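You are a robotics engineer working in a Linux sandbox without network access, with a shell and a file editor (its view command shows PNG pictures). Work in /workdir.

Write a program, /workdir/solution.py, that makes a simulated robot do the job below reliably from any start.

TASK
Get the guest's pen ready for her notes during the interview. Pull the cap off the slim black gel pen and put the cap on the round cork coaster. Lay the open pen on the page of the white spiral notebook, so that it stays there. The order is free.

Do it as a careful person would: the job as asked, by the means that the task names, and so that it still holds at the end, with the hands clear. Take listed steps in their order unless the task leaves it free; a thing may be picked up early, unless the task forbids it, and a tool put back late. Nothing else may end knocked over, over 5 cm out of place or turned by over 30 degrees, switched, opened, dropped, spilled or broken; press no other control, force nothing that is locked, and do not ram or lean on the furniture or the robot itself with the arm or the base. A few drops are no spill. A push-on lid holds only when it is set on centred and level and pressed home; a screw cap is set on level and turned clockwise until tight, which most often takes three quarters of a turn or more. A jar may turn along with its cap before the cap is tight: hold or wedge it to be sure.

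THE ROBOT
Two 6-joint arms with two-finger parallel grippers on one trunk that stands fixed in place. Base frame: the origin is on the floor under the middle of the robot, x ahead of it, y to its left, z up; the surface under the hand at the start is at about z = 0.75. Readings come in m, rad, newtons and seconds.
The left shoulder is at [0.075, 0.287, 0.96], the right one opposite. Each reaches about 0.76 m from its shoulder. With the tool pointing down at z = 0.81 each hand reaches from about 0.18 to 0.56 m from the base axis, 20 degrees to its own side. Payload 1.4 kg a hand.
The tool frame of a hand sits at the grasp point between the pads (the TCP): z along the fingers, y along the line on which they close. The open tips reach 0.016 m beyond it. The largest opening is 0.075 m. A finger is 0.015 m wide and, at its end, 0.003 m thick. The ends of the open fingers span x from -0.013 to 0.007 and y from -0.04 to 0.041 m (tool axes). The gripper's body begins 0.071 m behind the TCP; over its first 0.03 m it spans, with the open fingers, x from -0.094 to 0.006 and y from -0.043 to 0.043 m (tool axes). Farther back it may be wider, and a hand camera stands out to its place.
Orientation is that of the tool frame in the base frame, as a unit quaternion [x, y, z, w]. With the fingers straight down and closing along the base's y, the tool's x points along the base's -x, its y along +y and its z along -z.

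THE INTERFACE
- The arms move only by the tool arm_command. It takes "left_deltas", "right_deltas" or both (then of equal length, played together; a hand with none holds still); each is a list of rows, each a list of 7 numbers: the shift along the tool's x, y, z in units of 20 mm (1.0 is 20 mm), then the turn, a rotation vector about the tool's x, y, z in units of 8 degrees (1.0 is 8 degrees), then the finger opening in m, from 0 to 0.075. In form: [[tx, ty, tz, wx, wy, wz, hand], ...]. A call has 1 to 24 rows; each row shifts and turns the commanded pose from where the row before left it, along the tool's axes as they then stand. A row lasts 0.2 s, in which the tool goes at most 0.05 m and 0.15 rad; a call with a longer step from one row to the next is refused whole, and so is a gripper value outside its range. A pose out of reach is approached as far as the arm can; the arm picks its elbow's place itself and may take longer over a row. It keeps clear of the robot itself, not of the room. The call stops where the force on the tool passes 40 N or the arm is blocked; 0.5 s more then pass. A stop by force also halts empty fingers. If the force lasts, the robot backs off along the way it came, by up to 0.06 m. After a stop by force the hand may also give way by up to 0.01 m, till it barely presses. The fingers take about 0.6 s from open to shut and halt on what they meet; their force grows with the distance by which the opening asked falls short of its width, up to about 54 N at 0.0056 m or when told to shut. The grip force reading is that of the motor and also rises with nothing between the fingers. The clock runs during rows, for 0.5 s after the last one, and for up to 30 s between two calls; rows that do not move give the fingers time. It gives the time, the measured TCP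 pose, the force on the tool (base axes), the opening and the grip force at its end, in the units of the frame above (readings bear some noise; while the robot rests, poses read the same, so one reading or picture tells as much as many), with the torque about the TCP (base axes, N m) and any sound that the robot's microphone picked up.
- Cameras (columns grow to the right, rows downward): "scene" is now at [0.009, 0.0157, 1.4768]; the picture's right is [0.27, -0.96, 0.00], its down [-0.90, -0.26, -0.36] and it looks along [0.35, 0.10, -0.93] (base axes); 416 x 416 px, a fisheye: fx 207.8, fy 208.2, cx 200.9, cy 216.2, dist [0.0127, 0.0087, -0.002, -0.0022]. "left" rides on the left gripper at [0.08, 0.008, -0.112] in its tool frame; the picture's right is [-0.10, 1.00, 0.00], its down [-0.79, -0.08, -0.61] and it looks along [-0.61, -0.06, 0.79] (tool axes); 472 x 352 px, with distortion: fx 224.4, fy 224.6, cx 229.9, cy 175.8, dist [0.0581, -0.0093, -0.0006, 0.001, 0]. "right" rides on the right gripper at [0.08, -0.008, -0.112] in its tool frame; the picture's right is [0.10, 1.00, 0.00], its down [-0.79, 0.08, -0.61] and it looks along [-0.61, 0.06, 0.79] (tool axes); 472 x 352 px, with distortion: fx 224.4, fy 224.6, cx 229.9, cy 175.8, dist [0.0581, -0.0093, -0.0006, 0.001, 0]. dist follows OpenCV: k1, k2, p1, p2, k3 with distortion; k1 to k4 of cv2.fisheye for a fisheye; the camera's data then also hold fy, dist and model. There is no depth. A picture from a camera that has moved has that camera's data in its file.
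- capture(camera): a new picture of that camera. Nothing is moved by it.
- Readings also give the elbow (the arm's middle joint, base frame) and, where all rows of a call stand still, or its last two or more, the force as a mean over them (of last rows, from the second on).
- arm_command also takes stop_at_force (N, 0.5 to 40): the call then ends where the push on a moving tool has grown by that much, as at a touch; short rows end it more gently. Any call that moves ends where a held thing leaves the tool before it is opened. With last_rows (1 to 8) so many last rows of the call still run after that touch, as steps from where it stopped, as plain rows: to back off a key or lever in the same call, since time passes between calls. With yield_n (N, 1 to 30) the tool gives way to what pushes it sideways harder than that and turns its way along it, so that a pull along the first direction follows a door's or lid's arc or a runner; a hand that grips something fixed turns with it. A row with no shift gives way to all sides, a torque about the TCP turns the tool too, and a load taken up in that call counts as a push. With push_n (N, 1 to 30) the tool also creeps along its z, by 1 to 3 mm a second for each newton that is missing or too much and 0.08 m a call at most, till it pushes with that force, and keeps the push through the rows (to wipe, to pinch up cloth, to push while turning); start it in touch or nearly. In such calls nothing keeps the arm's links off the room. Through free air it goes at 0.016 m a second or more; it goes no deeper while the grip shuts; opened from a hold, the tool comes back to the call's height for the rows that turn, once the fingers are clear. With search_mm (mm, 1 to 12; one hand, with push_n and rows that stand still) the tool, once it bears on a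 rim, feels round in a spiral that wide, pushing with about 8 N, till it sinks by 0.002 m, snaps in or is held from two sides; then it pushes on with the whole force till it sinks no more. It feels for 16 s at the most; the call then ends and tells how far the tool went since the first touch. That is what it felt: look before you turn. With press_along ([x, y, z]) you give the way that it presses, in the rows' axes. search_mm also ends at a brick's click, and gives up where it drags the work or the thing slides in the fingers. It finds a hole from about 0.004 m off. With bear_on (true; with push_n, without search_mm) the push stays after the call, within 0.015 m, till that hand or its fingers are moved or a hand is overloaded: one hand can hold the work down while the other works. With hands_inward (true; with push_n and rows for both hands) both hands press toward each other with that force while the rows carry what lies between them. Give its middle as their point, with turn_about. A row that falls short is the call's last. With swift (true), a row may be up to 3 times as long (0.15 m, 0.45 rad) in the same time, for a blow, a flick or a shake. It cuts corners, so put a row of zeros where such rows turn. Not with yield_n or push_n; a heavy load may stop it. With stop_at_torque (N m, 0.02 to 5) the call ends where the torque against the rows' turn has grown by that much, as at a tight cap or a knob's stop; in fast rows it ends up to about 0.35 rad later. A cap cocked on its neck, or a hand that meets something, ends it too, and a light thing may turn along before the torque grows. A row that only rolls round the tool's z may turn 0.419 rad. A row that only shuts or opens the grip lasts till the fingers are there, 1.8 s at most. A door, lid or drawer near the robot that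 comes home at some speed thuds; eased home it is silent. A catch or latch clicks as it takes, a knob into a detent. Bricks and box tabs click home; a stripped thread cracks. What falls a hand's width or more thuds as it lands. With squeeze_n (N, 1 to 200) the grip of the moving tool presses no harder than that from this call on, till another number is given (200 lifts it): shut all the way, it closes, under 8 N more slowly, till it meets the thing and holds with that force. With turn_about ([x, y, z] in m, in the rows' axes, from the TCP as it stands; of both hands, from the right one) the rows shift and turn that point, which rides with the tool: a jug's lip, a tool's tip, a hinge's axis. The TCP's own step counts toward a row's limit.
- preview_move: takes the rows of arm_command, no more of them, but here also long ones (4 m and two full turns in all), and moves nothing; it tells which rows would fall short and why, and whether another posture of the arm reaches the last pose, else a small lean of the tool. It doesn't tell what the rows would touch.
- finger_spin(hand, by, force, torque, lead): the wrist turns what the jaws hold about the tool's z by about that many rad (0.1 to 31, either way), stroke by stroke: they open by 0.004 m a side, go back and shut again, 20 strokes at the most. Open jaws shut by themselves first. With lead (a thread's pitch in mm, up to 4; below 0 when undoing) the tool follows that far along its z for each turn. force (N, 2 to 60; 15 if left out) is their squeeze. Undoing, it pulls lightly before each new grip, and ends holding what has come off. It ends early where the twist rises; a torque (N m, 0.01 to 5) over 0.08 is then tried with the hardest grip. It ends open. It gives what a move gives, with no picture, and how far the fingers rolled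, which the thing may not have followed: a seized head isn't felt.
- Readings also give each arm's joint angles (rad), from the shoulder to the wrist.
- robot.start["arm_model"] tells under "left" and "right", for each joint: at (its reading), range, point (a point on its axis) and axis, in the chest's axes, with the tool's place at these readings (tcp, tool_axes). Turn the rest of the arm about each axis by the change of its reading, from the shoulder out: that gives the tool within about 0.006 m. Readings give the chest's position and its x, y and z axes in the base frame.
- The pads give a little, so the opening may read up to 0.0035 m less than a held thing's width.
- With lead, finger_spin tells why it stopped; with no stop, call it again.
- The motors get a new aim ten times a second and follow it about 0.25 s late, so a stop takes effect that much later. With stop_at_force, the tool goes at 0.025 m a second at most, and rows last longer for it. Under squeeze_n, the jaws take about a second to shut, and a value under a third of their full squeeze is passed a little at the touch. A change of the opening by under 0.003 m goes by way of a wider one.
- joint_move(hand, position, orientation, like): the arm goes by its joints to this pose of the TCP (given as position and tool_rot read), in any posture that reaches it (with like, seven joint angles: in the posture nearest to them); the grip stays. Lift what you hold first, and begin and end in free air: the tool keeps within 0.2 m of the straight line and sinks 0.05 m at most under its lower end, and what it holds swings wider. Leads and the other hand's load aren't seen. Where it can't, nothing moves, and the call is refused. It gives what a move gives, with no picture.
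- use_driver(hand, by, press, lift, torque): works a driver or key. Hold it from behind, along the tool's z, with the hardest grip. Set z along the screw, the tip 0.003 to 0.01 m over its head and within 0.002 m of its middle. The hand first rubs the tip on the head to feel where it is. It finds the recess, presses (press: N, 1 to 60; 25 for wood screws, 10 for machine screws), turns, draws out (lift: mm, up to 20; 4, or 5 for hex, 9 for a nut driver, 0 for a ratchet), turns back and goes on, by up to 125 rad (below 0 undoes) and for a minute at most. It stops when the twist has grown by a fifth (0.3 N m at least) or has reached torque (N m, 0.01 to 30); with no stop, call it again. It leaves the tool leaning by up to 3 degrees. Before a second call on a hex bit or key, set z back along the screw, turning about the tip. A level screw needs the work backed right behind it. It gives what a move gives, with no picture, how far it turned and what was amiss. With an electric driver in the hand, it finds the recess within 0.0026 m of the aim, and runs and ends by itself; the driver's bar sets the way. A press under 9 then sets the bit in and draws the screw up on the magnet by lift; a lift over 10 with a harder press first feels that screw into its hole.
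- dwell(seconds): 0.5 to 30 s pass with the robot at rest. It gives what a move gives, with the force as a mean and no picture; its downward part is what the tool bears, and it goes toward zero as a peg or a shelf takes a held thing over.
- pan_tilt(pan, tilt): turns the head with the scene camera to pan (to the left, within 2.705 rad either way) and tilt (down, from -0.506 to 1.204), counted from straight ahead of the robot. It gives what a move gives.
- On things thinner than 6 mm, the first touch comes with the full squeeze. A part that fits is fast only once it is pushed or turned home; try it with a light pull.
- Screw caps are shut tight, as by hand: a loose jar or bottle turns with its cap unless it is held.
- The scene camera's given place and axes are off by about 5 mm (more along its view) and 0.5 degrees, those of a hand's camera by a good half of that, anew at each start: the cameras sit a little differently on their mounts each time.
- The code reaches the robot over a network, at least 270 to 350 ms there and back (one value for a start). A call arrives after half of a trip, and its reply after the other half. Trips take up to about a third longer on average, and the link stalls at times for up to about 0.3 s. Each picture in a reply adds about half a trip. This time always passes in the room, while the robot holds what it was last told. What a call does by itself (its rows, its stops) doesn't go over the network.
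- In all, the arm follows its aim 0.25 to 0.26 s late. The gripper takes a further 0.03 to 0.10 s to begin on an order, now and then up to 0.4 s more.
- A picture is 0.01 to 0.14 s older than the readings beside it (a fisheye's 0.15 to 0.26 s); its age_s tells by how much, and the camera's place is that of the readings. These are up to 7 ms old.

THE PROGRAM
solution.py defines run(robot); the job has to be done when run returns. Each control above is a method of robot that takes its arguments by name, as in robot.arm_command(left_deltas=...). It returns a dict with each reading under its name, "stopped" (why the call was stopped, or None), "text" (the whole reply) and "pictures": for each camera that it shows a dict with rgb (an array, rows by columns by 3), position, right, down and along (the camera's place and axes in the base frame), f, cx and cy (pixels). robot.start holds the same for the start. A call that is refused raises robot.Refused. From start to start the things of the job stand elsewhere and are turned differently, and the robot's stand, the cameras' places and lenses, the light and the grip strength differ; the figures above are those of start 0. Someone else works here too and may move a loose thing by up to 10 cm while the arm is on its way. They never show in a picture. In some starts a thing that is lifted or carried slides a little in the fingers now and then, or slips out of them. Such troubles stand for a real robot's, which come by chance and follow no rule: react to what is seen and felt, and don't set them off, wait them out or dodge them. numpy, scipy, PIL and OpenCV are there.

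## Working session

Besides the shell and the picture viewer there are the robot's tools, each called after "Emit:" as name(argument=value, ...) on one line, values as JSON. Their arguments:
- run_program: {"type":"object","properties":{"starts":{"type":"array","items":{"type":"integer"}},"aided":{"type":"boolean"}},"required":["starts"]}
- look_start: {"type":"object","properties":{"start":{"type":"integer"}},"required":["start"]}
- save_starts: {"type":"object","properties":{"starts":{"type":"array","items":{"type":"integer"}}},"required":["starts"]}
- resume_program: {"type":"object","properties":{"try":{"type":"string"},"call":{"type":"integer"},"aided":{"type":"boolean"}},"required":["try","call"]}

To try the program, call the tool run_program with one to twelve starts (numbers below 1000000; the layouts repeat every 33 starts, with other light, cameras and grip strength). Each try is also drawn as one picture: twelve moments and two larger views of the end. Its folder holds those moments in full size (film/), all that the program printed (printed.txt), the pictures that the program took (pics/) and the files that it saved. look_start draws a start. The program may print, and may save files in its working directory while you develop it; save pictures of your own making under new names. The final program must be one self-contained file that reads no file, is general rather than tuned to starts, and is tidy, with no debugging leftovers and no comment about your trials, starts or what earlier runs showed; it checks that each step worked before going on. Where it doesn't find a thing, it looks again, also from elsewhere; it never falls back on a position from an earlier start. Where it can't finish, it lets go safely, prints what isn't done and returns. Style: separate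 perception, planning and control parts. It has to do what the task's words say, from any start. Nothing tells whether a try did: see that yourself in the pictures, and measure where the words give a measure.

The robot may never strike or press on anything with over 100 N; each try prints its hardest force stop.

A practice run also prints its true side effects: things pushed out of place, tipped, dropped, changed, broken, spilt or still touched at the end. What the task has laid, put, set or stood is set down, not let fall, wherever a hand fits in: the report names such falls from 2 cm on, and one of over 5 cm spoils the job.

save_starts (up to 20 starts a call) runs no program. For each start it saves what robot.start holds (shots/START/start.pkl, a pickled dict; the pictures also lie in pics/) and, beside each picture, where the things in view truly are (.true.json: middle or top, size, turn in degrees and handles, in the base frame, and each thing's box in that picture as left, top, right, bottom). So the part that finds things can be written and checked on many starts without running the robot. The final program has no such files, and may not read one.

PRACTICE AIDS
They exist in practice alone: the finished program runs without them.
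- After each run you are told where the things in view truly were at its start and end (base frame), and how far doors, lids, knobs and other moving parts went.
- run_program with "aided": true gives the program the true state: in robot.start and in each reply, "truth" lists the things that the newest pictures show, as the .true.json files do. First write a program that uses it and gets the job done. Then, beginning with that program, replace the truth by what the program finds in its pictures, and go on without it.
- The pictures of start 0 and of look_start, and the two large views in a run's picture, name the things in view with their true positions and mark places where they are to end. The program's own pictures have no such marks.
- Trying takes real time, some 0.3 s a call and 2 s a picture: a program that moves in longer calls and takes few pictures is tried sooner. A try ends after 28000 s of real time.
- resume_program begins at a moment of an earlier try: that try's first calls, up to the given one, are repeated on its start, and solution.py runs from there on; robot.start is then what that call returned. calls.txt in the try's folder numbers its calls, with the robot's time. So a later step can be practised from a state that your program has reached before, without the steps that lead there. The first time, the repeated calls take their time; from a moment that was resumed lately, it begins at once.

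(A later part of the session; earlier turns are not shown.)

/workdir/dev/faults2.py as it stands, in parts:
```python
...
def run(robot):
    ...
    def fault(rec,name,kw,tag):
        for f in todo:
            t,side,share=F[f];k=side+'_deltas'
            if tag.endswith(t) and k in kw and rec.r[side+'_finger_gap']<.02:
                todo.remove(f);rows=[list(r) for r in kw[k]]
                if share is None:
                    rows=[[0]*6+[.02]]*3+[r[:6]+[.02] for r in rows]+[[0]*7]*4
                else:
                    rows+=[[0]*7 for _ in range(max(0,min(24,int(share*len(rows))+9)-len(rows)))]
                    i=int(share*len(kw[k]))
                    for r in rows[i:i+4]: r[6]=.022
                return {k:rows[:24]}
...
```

```bash
cd /workdir; cat dev/harness.py; cat src/e_job.py
```

```text
import sys,pickle,traceback,inspect,time,os,json
sys.path.insert(0,'/workdir/dev')
import numpy as np, importlib
import sol as S
importlib.reload(S)
def tag():
    f=sys._getframe();n=[]
    while f:
        if f.f_code.co_filename.endswith('sol.py') and f.f_code.co_name not in ('run','do','persist','call','play','capture','look'): n.append(f.f_code.co_name)
        f=f.f_back
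    return '/'.join(n[::-1])
class Rec:
    def __init__(s,robot,fault=None):
        s.robot=robot;s.start=s.r=robot.start;s.log=[];s.T={};s.Refused=robot.Refused;s.upd(s.start);s.n=0;s.fault=fault
    def upd(s,r):
        for t in r.get('truth') or []: s.T[t['name']]=t
    def __getattr__(s,name):
        def f(**kw):
            t=tag()
            if s.fault: kw=s.fault(s,name,kw,t) or kw
            r=getattr(s.robot,name)(**kw);s.upd(r);s.n+=1
            if name=='capture': s.log.append(dict(cam=kw['camera'],pic=r['pictures'][kw['camera']],T=dict(s.T),r=s.r,tag=t,n=s.n,found=[]))
            elif 'time' in r: s.r=r;s.log.append(dict(r=r,tag=t,T=dict(s.T),n=s.n,kw=kw))
            return r
        return f
def plain(v):
    if hasattr(v,'_asdict'): return {k:plain(x) for k,x in v._asdict().items()}
    if isinstance(v,(tuple,list)): return [plain(x) for x in v]
    return v
def go(robot,fault=None,main=None):
    x=Rec(robot,fault)
    for name in ('find_rod','track_pen','find_coaster','find_page','bears_something'):
        def w(*a,_f=getattr(S,name),_n=name,**k):
            v=_f(*a,**k);[e for e in x.log if 'pic' in e][-1]['found'].append((_n,plain(a[1:]),k,plain(v)));return v
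        setattr(S,name,w)
    mv=S.Hand.move
    def move(h,t,*a,**k):
        mv(h,t,*a,**k);x.log[-1]['target']=(h.side,t.place,t.axes,h.sag.copy())
    S.Hand.move=move
    t0=time.process_time()
    try: (main or S.run)(x)
    finally:
        pickle.dump(x.log,open('log.pkl','wb'));print('calls',x.n,'t',round(x.r['time']),'cpu',round(time.process_time()-t0))
# ======================================================================================
# The job
# ======================================================================================

class Job:
    """The steps of the job. Each checks its outcome and is taken up again after a setback."""

    TRIES = 12
    # The merit that a sighting needs: by itself, to be worth a closer look, and where the rod is expected.
    SURE, LIKELY, EXPECTED = 0.56, 0.47, 0.38
    GOALS = {CAP: 'put the cap on the coaster', OPEN_PEN: 'lay the open pen on the page'}

    def __init__(self, robot):
        self.body = Body(robot)
        self.left, self.right = self.hands = self.body.left, self.body.right
        self.capped = True
        self.places = {}
        self.bench = None
        self.trails = {}
        self.laid = set()
        self.done = set()
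        self.given_up = set()
        # The loose cap's open end gives no hold and may pass for the closed one: each try takes it elsewhere.
        self.cap_stations = itertools.cycle((0.128, 0.132, 0.116))
        # Each try shows the held pen to the left hand against another background.
        self.meeting_shifts = itertools.cycle(((0.0, 0.0, 0.0), (-0.03, 0.0, 0.0), (0.0, 0.03, 0.0)))

    # ----- Looking -----

    def survey(self):
        """With both arms aside, find the page and the coaster; the head turns on if one is not in view."""
        self.right.park()
        self.left.park()
        for pan, tilt in ((-0.2, 1.0), (0.3, 0.85), (-0.7, 0.85), (0.0, 1.2)):
            self.body.call('pan_tilt', pan=pan, tilt=tilt)
            self.body.call('dwell', seconds=1.0)
            picture, middle = self.body.look(), 0.55 * way_of(np.degrees(pan) / 2)
            page, coaster = find_page(picture, middle, 0.38, 0.5), find_coaster(picture, middle, 0.5, 0.4)
            if page and coaster:
                self.places = {OPEN_PEN: page, CAP: coaster}
                return picture
        raise Stuck('the notebook or the coaster is not to be seen')

    def lying(self, shape, rod):
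        """The rod brought down onto whatever is below it."""
        middle = rod.at(middle_of(shape))
        floor = max([TABLE_Z] + [place.middle[2] for place in self.places.values() if place.margin(middle) > 0])
        return rod.laid(middle_of(shape), floor)

    def spot(self, hand, shape, guess, reach, spread, **options):
        """Look for a rod with a hand's camera. The pen's rubber grip must not pass for the cap."""
        picture = hand.look()
        if shape == CAP and OPEN_PEN in self.trails:
            rubber = self.lying(OPEN_PEN, self.trails[OPEN_PEN][0]).at(ends_of([RUBBER]))
            picture.hide(np.vstack([end + corners((-0.025, 0.025), (-0.025, 0.025), (0,)) for end in rubber]))
        rod, merit = find_rod(picture, shape, guess, reach, spread, **options)
        if shape == CAPPED_PEN and spread > 90:
            rod = right_way_round(picture, rod, self.trails[shape][0].way if shape in self.trails else np.zeros(3))
        return Sighting(rod, merit)

    def inspect(self, hand, shape, guess, expected=False):
        """Look round a guess from close above; what shows off to a side is looked at again squarely."""
        station = middle_of(shape)
        for reach in (0.06 if expected else 0.12, 0.05):
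            guess = self.lying(shape, guess)
            view = plan_view(hand.arm, guess.at(station), guess.way, 0.095 if shape == CAP else 0.125)
            if view is None:
                return None
            hand.back_off()
            hand.opening = 0.075
            try:
                hand.travel(view)
            except OutOfReach:
                return None
            rod, merit = self.spot(hand, shape, guess, reach, 40 if expected else 180)
            if (merit > (self.EXPECTED if expected else self.SURE)
                    and np.linalg.norm(rod.at(station) - guess.at(station)) < 0.04):
                self.trails[shape] = [rod]
                return rod
            if merit < self.LIKELY:
                return None
            guess, expected = rod, False
        return None

    def guesses(self, hand, shape):
        """Where a rod may lie: on its trail, round that, then what shows from high up all over the table.

        The cap's clip keeps it from rolling far from its trail.
        """
        trail = self.trails.get(shape, [])
        yield from trail
        for last in trail[:1]:
            for heading in (180, 90, 0, -90):
                yield Rod(last.origin + 0.07 * way_of(heading), last.way)
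        for bearing, radius in ((20, 0.33), (25, 0.42), (15, 0.22), (55, 0.3), (-15, 0.3)):
            hand.opening = 0.075
            hand.go_high(bearing, radius)
            way = way_of(hand.arm.inward * bearing)
            ahead = Rod(hand.arm.foot + (radius + 0.17 - middle_of(shape)) * way, way).laid(0, TABLE_Z)
            rod, merit = self.spot(hand, shape, ahead, 0.2, 180, doubts=(0.02, 0.06))
            near_trail = any(np.linalg.norm((rod.at(CAP_GRIP) - last.at(CAP_GRIP))[:2]) < 0.25 for last in trail)
            if (merit > self.SURE and near_trail) if shape == CAP else merit > self.LIKELY:
                yield rod

    def search(self, first_hand, shape):
        """Find a lying rod. Gives the hand that is over it, and the rod."""
        for hand in (first_hand, first_hand.other):
            if hand.thing is None:
                hand.other.park()
                for guess in self.guesses(hand, shape):
                    rod = self.inspect(hand, shape, guess)
                    if rod:
                        return hand, rod
        raise Stuck('the cap is not to be found' if shape == CAP else 'the pen is not to be found')

    def follow(self, hand, shape, rod):
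        """See a lying rod again as the hand closes in."""
        rod, merit = self.spot(hand, shape, rod, 0.02, 12, doubts=(0.004, 0.04))
        if merit < self.EXPECTED:
            raise Setback('it no longer lies where it was seen')
        return rod

    def place_now(self, hand, place):
        """Where the coaster or the page is seen while the hand is over it, or None."""
        if place is self.bench:
            return place
        if isinstance(place, Page):
            return find_page(self.body.look(), place.middle, 0.16, 0.12, place.heading + np.arange(-30, 31, 3))
        return (find_coaster(hand.look(), place.middle, 0.13, 0.12)
                or find_coaster(self.body.look(), place.middle, 0.15, 0.2))

    def place_from_behind(self, hand, place):
        """Where the coaster or the page is seen while the hand that hid it draws back for a moment."""
        over = hand.pose
        ahead = square_to(UP, over.place - hand.arm.foot) if isinstance(place, Page) else way_of(WORK_HEADING)
        for back in (0.09, 0.15):
            hand.move(over.shifted(0.01 * UP - back * ahead))
            now = self.place_now(hand, place)
            if now:
                hand.move(over)
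                return now
        raise Setback('the place to lay it on is not to be seen')

    def lies_in_place(self, hand, shape):
        """Whether the cap or the open pen, just let go, is seen within the rim of its place."""
        rod = self.inspect(hand, shape, self.trails[shape][0], expected=True)
        if rod is None:
            hand, rod = self.search(hand, shape)
        place = self.places[shape]
        if shape == CAP:
            place = self.place_now(hand, place) or place
        return place.margin(rod.at(ends_of(shape))).min() > -0.003

    # ----- Handling -----

    def pick(self, hand, shape, rod, station, lean):
        """Close in on a lying rod by eye, grip it with the fingertips on the surface and lift it."""
        hand.opening = 0.04
        grasp = pick_pose(rod, station, lean)
        hand.move(grasp.shifted(0.05 * UP + 0.025 * square_to(UP, grasp.axes[:, 0])))
        rod = self.follow(hand, shape, rod)
        drift = np.zeros(3)
        for _ in range(3):
            for height in (0.03, 0.015):
                grasp = pick_pose(rod, station, lean).shifted(-drift)
                hand.move(grasp.shifted(height * UP))
                rod = self.follow(hand, shape, rod) if shape != CAP or height > 0.02 else rod
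            hand.touch_down(grasp.place[2], press=0.012)
            drift = (drift + at_height(hand.pose.place - grasp.place, 0.0)) / 2
            # The cap is hard to see between the fingers, but the felt height sharpens its last sighting.
            if shape == CAP:
                rod = rod.seen_on(hand.tip_height, station, hand.last_eye)
            seen = hand.pose.to_tool(rod if shape == CAP else self.follow(hand, shape, rod))
            off = seen.at(station) - GRIP_POINT
            if abs(off[1]) < 0.012 and abs(off @ seen.way) < (0.012 if shape == OPEN_PEN else 0.006):
                break
        else:
            raise Setback('the fingers keep coming down beside the grip')
        self.laid.discard(shape)
        hand.opening = 0.02
        hand.play(hand.aim.shifted(-0.012 * abs(grasp.axes[2, 1]) * UP), [0.5, 1, 1])
        way = square_to(np.array([0.0, 1.0, 0.0]), seen.way)
        try:
            hand.grip(shape, Rod(GRIP_POINT + (off @ way - station) * way, way))
        except Setback:
            self.free_from_edge(hand, shape, rod, station)
            raise
        hand.move(Pose(at_height(hand.pose.place, CARRY_Z + 0.006), grasp.axes))

    def free_from_edge(self, hand, shape, rod, station):
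        """If a rod has rolled against the notebook, ease that a little away by parting the fingers beside it."""
        line = plan_nudge(self.places[OPEN_PEN], shape, rod, station)
        lean = line and plan_pick(hand.arm, line, 0, either_way=True)
        if lean:
            target = pick_pose(line, 0, lean)
            hand.back_off()
            hand.opening = 0.0
            hand.move(target.shifted(0.03 * UP))
            hand.touch_down(target.place[2], press=0.0)
            for opening in (0.025, 0.05, 0.068):
                hand.open_to(opening)

    def hover(self, hand, place):
        """Carry the held rod over a place. Gives the pose that would lay it there, or None if there is none."""
        plan = plan_lay(hand.arm, hand.load, hand.thing, place)
        if plan is None:
            return None
        hand.move(plan[1].shifted(0.03 * UP))
        return plan[1]

    def lay(self, hand, place):
        """Set the held rod down on a place, after a look at where that is now. False if it is out of reach."""
        shape = hand.thing
        for _ in range(5):
            target = self.hover(hand, place)
            now = self.place_now(hand, place) or self.place_from_behind(hand, place)
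            if np.linalg.norm(now.middle - place.middle) < 0.28 * place.margin(place.middle):
                break
            place = self.places[shape] = now
        else:
            raise Setback('the place to lay it on keeps moving')
        if target is None:
            return False
        hand.move(target.shifted(0.016 * UP))
        hand.touch_down(target.place[2], press=0.003)
        self.trails[shape] = [hand.pose.to_base(hand.load)]
        self.laid.add(shape)
        hand.release()
        hand.back_off()
        return True

    def hold_up(self, barrel_pitch):
        """Bring the capped pen to where the hands meet, level even if it has turned in the fingers."""
        right, lay = self.right, self.trails[CAPPED_PEN][0]
        lay = Rod(lay.origin + next(self.meeting_shifts), lay.way)
        for _ in range(2):
            meeting = plan_meeting(self.left.arm, right.arm, right.load, lay, barrel_pitch)
            if meeting is None:
                raise Stuck('the hands cannot meet at the pen')
            right.move(meeting)
            pen = right.pose.to_base(right.load)
            rod, merit = self.spot(right, CAPPED_PEN, pen, 0.015, 8, lying=False, doubts=(0.01, 0.15))
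            if merit < self.SURE or rod.way @ pen.way > np.cos(np.radians(6)):
                return
            right.load = right.pose.to_tool(rod)

    def take_barrel(self, pitch):
        """Guide the left hand by its camera round the pen that the right hand holds up, and grip."""
        left = self.left
        pen = self.right.pose.to_base(self.right.load)
        left.opening = 0.05
        for distance, reach, doubts in ((0.09, 0.045, (0.02, 0.15)), (0.055, 0.02, (0.006, 0.05))):
            left.travel(barrel_view(pen, distance))
            pen, merit = self.spot(left, CAPPED_PEN, pen, reach, 20, lying=False, doubts=doubts)
            if merit < self.LIKELY:
                raise Setback('the left hand does not see the held pen')
        for back in (0.035, 0.018):
            grasp = barrel_pose(pen, pitch)
            left.move(grasp.shifted(-back * grasp.axes[:, 2]))
            pen, merit = track_pen(left.look(), pen)
            if merit < self.EXPECTED:
                raise Setback('the held pen is not between the left fingers')
        grasp = barrel_pose(pen, pitch)
        left.move(grasp)
        left.grip(CAPPED_PEN, grasp.to_tool(pen))

    # ----- Steps -----

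    def fetch_by_cap(self):
        """Get the capped pen's cap into the right hand, first laying the pen where that is possible."""
        for _ in range(3):
            finder, rod = self.search(self.right, CAPPED_PEN)
            near_end = min(rod.at(ends_of(CAPPED_PEN)), key=np.linalg.norm)
            self.bench = self.bench or Disc(at_height(near_end, TABLE_Z), 0.12)
            for hand, station in ((self.right, CAP_GRIP), (self.right, BARREL.start), (self.left, BARREL.start)):
                lean = plan_pick(hand.arm, rod, station, either_way=station != CAP_GRIP)
                if lean:
                    break
            else:
                raise Stuck('the pen lies out of reach')
            self.pick(hand, CAPPED_PEN, self.hand_over_view(finder, hand, CAPPED_PEN, rod), station, lean)
            if station == CAP_GRIP:
                return
            self.set_aside(hand)
        raise Stuck('the pen cannot be laid so that its cap is within reach')

    def hand_over_view(self, finder, hand, shape, rod):
        """The rod as seen by the hand that is to take it, if the other one found it."""
        if hand is not finder:
            finder.park()
            rod = self.inspect(hand, shape, rod, expected=True)
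        if rod is None:
            raise Setback(f'the {hand.side} hand does not see what it is to take')
        return rod

    def set_aside(self, hand):
        """Free a hand: what it holds stays in the other hand, or goes onto the table where the pen lay."""
        if hand.thing is not None and hand.thing == hand.other.thing:
            hand.release()
        elif hand.thing is not None:
            hand.other.park()
            below = Disc(at_height(hand.pose.place, TABLE_Z), self.bench.radius)
            if not self.lay(hand, self.bench):
                self.bench = below
                self.lay(hand, below)

    def uncap(self):
        """Lift the pen by its cap, take its barrel with the other hand and pull the two apart."""
        left, right = self.left, self.right
        if not self.capped:
            return
        self.set_aside(left)
        left.park()
        if right.thing is not None and np.linalg.norm(right.load.at(CAP_GRIP) - GRIP_POINT) > 0.02:
            self.set_aside(right)
        if right.thing is None:
            self.fetch_by_cap()
        pitch = plan_barrel_pitch(left.arm, self.places[OPEN_PEN])
        self.hold_up(pitch)
        self.take_barrel(pitch)
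        span = np.linalg.norm(right.pose.place - left.pose.place)
        right.move(right.pose.shifted(0.055 * right.pose.to_base(right.load).way))
        if not self.body.heard_pop and np.linalg.norm(right.pose.place - left.pose.place) < span + 0.045:
            raise Setback('the cap did not come off')
        self.note_uncapped()

    def note_uncapped(self):
        self.capped = False
        for hand, part in ((self.left, OPEN_PEN), (self.right, CAP)):
            if hand.thing is not None:
                hand.thing = part

    def make_room(self):
        """Part the hands: the right goes aside and the left waits over the page."""
        left, right = self.left, self.right
        right.park()
        if right.thing is not None and np.linalg.norm(right.pose.place - left.pose.place) < 0.16:
            right.move(right.pose.shifted(0.07 * way_of(-100)))
        left.park()
        if left.thing is not None and self.hover(left, self.places[OPEN_PEN]) is None:
            left.back_off()

    def fetch(self, first_hand, shape):
        """Pick up the lying cap or open pen, with a hand that also reaches its place if there is one."""
        finder, rod = self.search(first_hand, shape)
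        station = next(self.cap_stations) if shape == CAP else PEN_GRIP
        usual = pick_pose(rod, station, (0, 28, 0)).to_tool(rod)
        able = [hand for hand in self.hands if plan_lay(hand.arm, usual, shape, self.places[shape])]
        if not able:
            raise Stuck('the place is out of reach')
        for hand in sorted((finder, finder.other), key=lambda hand: hand not in able):
            lean = plan_pick(hand.arm, rod, station, either_way=True)
            if lean:
                return self.pick(hand, shape, self.hand_over_view(finder, hand, shape, rod), station, lean)
        raise Stuck('it lies out of reach')

    def deliver(self, shape):
        """Lay the cap or the open pen on its place and see it lie there."""
        hand = self.right if shape == CAP else self.left
        for _ in range(4):
            hand = hand.other if hand.other.thing == shape else hand
            hand.other.park()
            if hand.thing == shape and not self.lay(hand, self.places[shape]):
                self.set_aside(hand)
            if shape in self.laid and self.lies_in_place(hand, shape):
                return
            self.fetch(hand, shape)
        raise Stuck('it does not stay in its place')

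    def deliver_both(self):
        """What is in a hand goes first. A part that cannot be done does not hold up the other."""
        held = [hand.thing for hand in (self.right, self.left) if hand.thing is not None]
        for shape in held + [OPEN_PEN, CAP]:
            if shape not in self.done | self.given_up:
                try:
                    self.deliver(shape)
                    self.done.add(shape)
                except Stuck as reason:
                    print(f'Cannot {self.GOALS[shape]}: {reason}.')
                    self.given_up.add(shape)
            for hand in self.hands:
                if hand.thing == shape:
                    self.set_aside(hand)

    def clear_hands(self):
        for hand in self.hands:
            self.set_aside(hand)
            hand.park()

    def take_stock(self):
        """Note whether the cap has been heard to come off, and where a hand has lost what it held."""
        if self.capped and self.body.heard_pop:
            self.note_uncapped()
        for hand in self.hands:
            if hand.lost_load:
                self.trails[hand.thing] = hand.trail()
                hand.thing = hand.load = None

    def persist(self, step):
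        for _ in range(self.TRIES):
            self.take_stock()
            try:
                return step()
            except Setback as setback:
                print(f'Setback: {setback}.')
        raise Stuck('too many tries failed')

    def do(self):
        for step in (self.survey, self.uncap, self.make_room):
            self.persist(step)
        for _ in range(3):
            self.persist(self.deliver_both)
            picture = self.persist(self.survey)
            self.done = {shape for shape in self.done if bears_something(picture, self.places[shape])}
            if self.done | self.given_up == set(self.GOALS):
                return

    def undone(self):
        steps = ['pull the cap off the pen'] if self.capped else []
        return steps + [goal for shape, goal in self.GOALS.items() if shape not in self.done]


def run(robot):
    job = Job(robot)
    try:
        job.do()
    except Stuck as reason:
        print(f'Giving up: {reason}.')
    try:
        job.persist(job.clear_hands)
    except Stuck as reason:
        print(f'The hands could not be cleared: {reason}.')
    print('Not done: ' + '; '.join(job.undone()) + '.' if job.undone() else 'Done.')
```

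View /workdir/m.png

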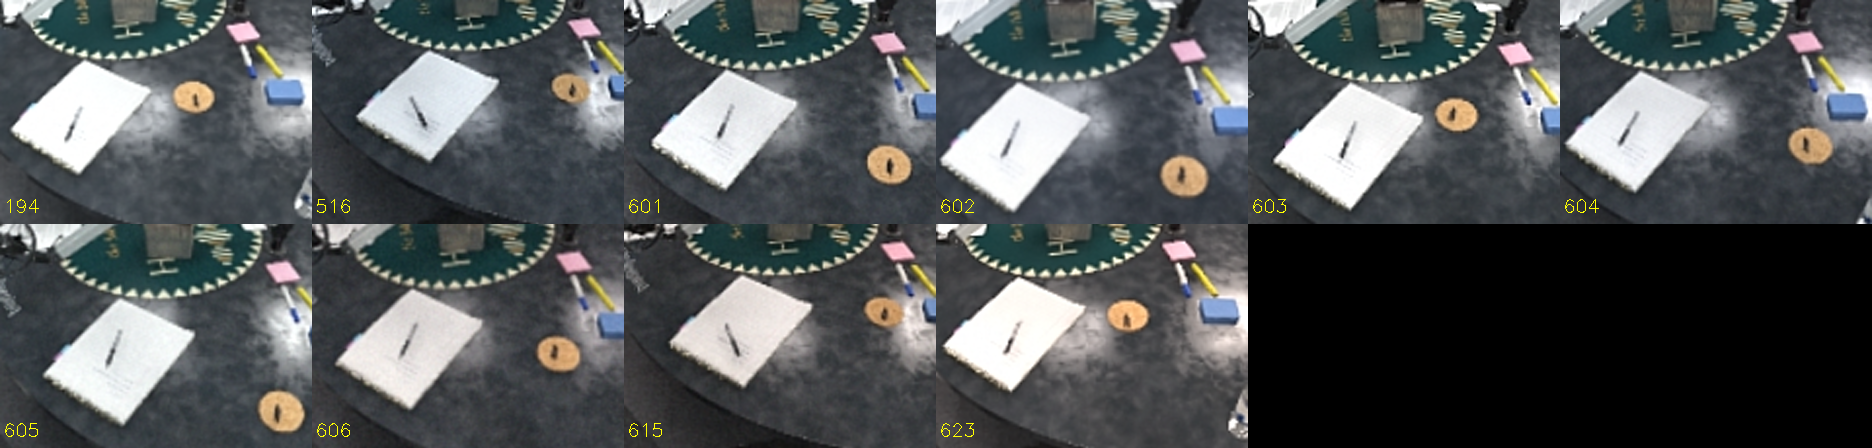

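```bash
cd /workdir; cat src/d_ctl.py; ls; ls tries 2>/dev/null | tail -12
```

```text
# ======================================================================================
# Control
# ======================================================================================

class Setback(Exception):
    """A step did not work; it may when it is tried again."""


class OutOfReach(Setback):
    """An arm did not get to where it was sent."""


class Stuck(Exception):
    """A part of the job cannot be done."""


class Body:
    """The robot, its newest readings and its two hands."""

    def __init__(self, robot):
        self.robot = robot
        self.reading = robot.start
        self.heard_pop = False
        self.left, self.right = Hand(self, 'left'), Hand(self, 'right')

    def call(self, control, **arguments):
        """Use one of the robot's controls; tells why it was stopped, if it was."""
        try:
            self.reading = getattr(self.robot, control)(**arguments)
        except self.robot.Refused as refusal:
            raise Setback(f'the robot refused: {refusal}') from refusal
        self.heard_pop |= any('heard' in line and 'pop' in line for line in self.reading['text'].splitlines())
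        return self.reading['stopped']

    def capture(self, camera):
        return Picture(self.robot.capture(camera=camera)['pictures'][camera])

    def look(self):
        picture = self.capture('scene')
        for hand in (self.left, self.right):
            for points in hand.arm.bodies(hand.joints, hand.gap):
                picture.hide(points)
        return picture


class Hand:
    """One arm with its gripper and camera.

    What it holds has the shape `thing` and the axis `load`, in tool axes.
    """

    FRICTION = np.array([0.0035, 0.012, 0.009, 0.005, 0.006, 0.006])
    EMPTY_GAP = 0.005

    def __init__(self, body, side):
        self.body, self.side = body, side
        self.arm = Arm(body.reading, side)
        self.aim = self.came_from = self.pose
        self.opening = min(self.gap, 0.075)
        self.sag = np.zeros(6)
        self.thing = self.load = self.last_eye = None

    @property
    def other(self):
        return self.body.left if self is self.body.right else self.body.right

    @property
    def pose(self):
        reading = self.body.reading
        return Pose(np.array(reading[self.side + '_position']),
                    Rotation.from_quat(reading[self.side + '_tool_rot']).as_matrix())

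    @property
    def joints(self):
        return np.array(self.body.reading[self.side + '_joint angles'])[self.arm.used]

    @property
    def gap(self):
        return self.body.reading[self.side + '_finger_gap']

    @property
    def tip_height(self):
        return self.pose.place[2] + (np.vstack(hand_parts(self.gap)[:2]) @ self.pose.axes[2]).min()

    @property
    def lost_load(self):
        return self.thing is not None and self.gap < self.EMPTY_GAP

    def trail(self):
        """Where a lost load may have fallen: rods along the hand's last move, from its end backwards."""
        count = 1 + round(np.linalg.norm(self.pose.place - self.came_from.place) / 0.1)
        poses = zip(*between(self.pose, self.came_from, np.linspace(0, 1, count)))
        return [Pose(*pose).to_base(self.load) for pose in poses]

    def look(self):
        picture, pose = self.body.capture(self.side), self.pose
        for part in hand_parts(self.gap)[:3]:
            picture.hide(pose.place + part @ pose.axes.T)
        self.last_eye = picture.place
        return picture

    def play(self, aim, shares):
        """Take the commanded pose to a new aim, one row for each share of the way."""
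        places, axes = between(self.aim, aim, np.r_[0, shares])
        shifts = np.einsum('ni,nij->nj', np.diff(places, axis=0), axes[:-1])
        turns = Rotation.from_matrix(axes[:-1].transpose(0, 2, 1) @ axes[1:]).as_rotvec(degrees=True)
        rows = np.column_stack([shifts / 0.02, turns / 8, np.full(len(shifts), self.opening)])
        self.came_from, self.other.came_from = self.pose, self.other.pose
        stopped = self.body.call('arm_command', **{self.side + '_deltas': rows.tolist()})
        fell_short = f'{self.side} hand out of reach' in self.body.reading['text']
        self.aim = self.pose if stopped or fell_short else aim
        for hand in (self, self.other):
            if hand.lost_load:
                raise Setback(f'the {hand.side} hand lost its hold')
        if stopped:
            raise Setback(f'the {self.side} arm was stopped: {stopped}')
        if fell_short:
            raise OutOfReach(f'the {self.side} arm fell short of its aim')

    def move(self, target):
        for leg in plan_legs(self.arm, self.joints, self.pose, target):
            self.ease_to(leg)

    def ease_to(self, target):
        """Start and stop softly, aiming past the target by what the joints' friction and sag hold back."""
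        path, _ = self.arm.inverse(*between(self.pose, target, np.linspace(0, 1, 6)), self.joints)
        sense = np.zeros(6)
        for step in np.diff(path, axis=0):
            sense = np.clip(sense + step / 0.0015, -1, 1)
        places, axes, _, _ = self.arm.forward(path[-1:] + self.sag + self.FRICTION * sense)
        aim = Pose(places[0], axes[0])
        length = stretch(self.aim, aim)
        rows = int(np.clip(np.ceil(max(length / 0.019, np.sqrt(length / 0.001))), 3, 23))
        self.play(aim, np.r_[(1 - np.cos(np.linspace(0, np.pi, rows + 1)[1:])) / 2, 1])
        reached, _ = self.arm.inverse(self.pose.place[None], self.pose.axes[None], self.joints)
        self.sag += 0.25 * np.clip(path[-1] - reached[0], -0.01, 0.01) * (np.abs(sense) > 0.99)

    def touch_down(self, height, press):
        """Sink in short steps till the hand stops following, which is expected at about this height.

        Friction alone holds the hand back by up to 13 mm. The aim is left below it by the press.
        """
        step = 0.004
        heights = [self.pose.place[2]]
        while heights[-1] > height - 0.03:
            self.play(self.aim.shifted(-step * UP), [1, 1])
            heights.append(self.pose.place[2])
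            lag = heights[-1] - self.aim.place[2]
            stalled = len(heights) > 2 and heights[-3] - heights[-1] < 0.5 * step
            if lag > (0.0155 if stalled else 0.024):
                self.play(self.aim.shifted((lag - press) * UP), [0.5, 1])
                return
        raise Setback(f'the {self.side} hand met nothing where the surface should be')

    def open_to(self, opening, rows=3):
        self.opening = opening
        self.play(self.aim, np.ones(rows))

    def grip(self, thing, load):
        """Shut on a rod, given in tool axes, and check that something as thin is held."""
        self.open_to(0.0, rows=4)
        if not self.EMPTY_GAP < self.gap < 0.018:
            self.open_to(0.035)
            raise Setback(f'the {self.side} hand missed its grip')
        self.thing, self.load = thing, load

    def release(self):
        """Let go gently: the barely open fingers keep the rod from rolling off before they part."""
        self.thing = self.load = None
        self.open_to(self.gap + 0.005, rows=6)
        self.open_to(0.03, rows=4)

    def back_off(self):
        """Draw back along the fingers, if the hand is down among the things."""
        pose = self.pose
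        if self.thing is None and self.opening < 0.03:
            self.open_to(0.03)
        if pose.place[2] < CARRY_Z + 0.05:
            self.move(pose.shifted(0.015 * UP - 0.055 * pose.axes[:, 2]))

    def bearing(self, point):
        return self.arm.inward * heading_of(point - self.arm.foot)

    def go_high(self, bearing, radius=0.3):
        """Rise clear of everything, then swing to a bearing."""
        self.back_off()
        place = self.pose.place
        if place[2] < 1.01:
            radius_now = np.linalg.norm((place - self.arm.foot)[:2])
            self.move(plan_high(self.arm, self.bearing(place), min(radius_now, 0.4)))
        self.move(plan_high(self.arm, bearing, radius))

    def park(self):
        """If the hand is empty, take it out of the other hand's way and of the scene camera's view."""
        if self.thing is None and (self.bearing(self.pose.place) > -35 or self.pose.place[2] < 1.01):
            self.go_high(-40)

    def travel(self, target):
        """Go to a pose over the table, by way of a high one unless it is near."""
        if np.linalg.norm(target.place - self.pose.place) > 0.25:
            self.go_high(self.bearing(target.place), 0.34)
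        self.move(target)


dev
end021.png
end023.png
m.png
m2.png
m_right.png
m_scene.png
pics
runs
shots
slip128.png
slip264008.png
solution.py
src
start0
summ.py
```

```bash
cd /workdir; sed -i "s#if tag.endswith(t) and#if tag.endswith(t+'/ease_to') and#" dev/faults2.py; grep -n endswith dev/faults2.py; cp dev/faults2.py solution.py
```

```text
13:            if tag.endswith(t+'/ease_to') and k in kw and rec.r[side+'_finger_gap']<.02:
```

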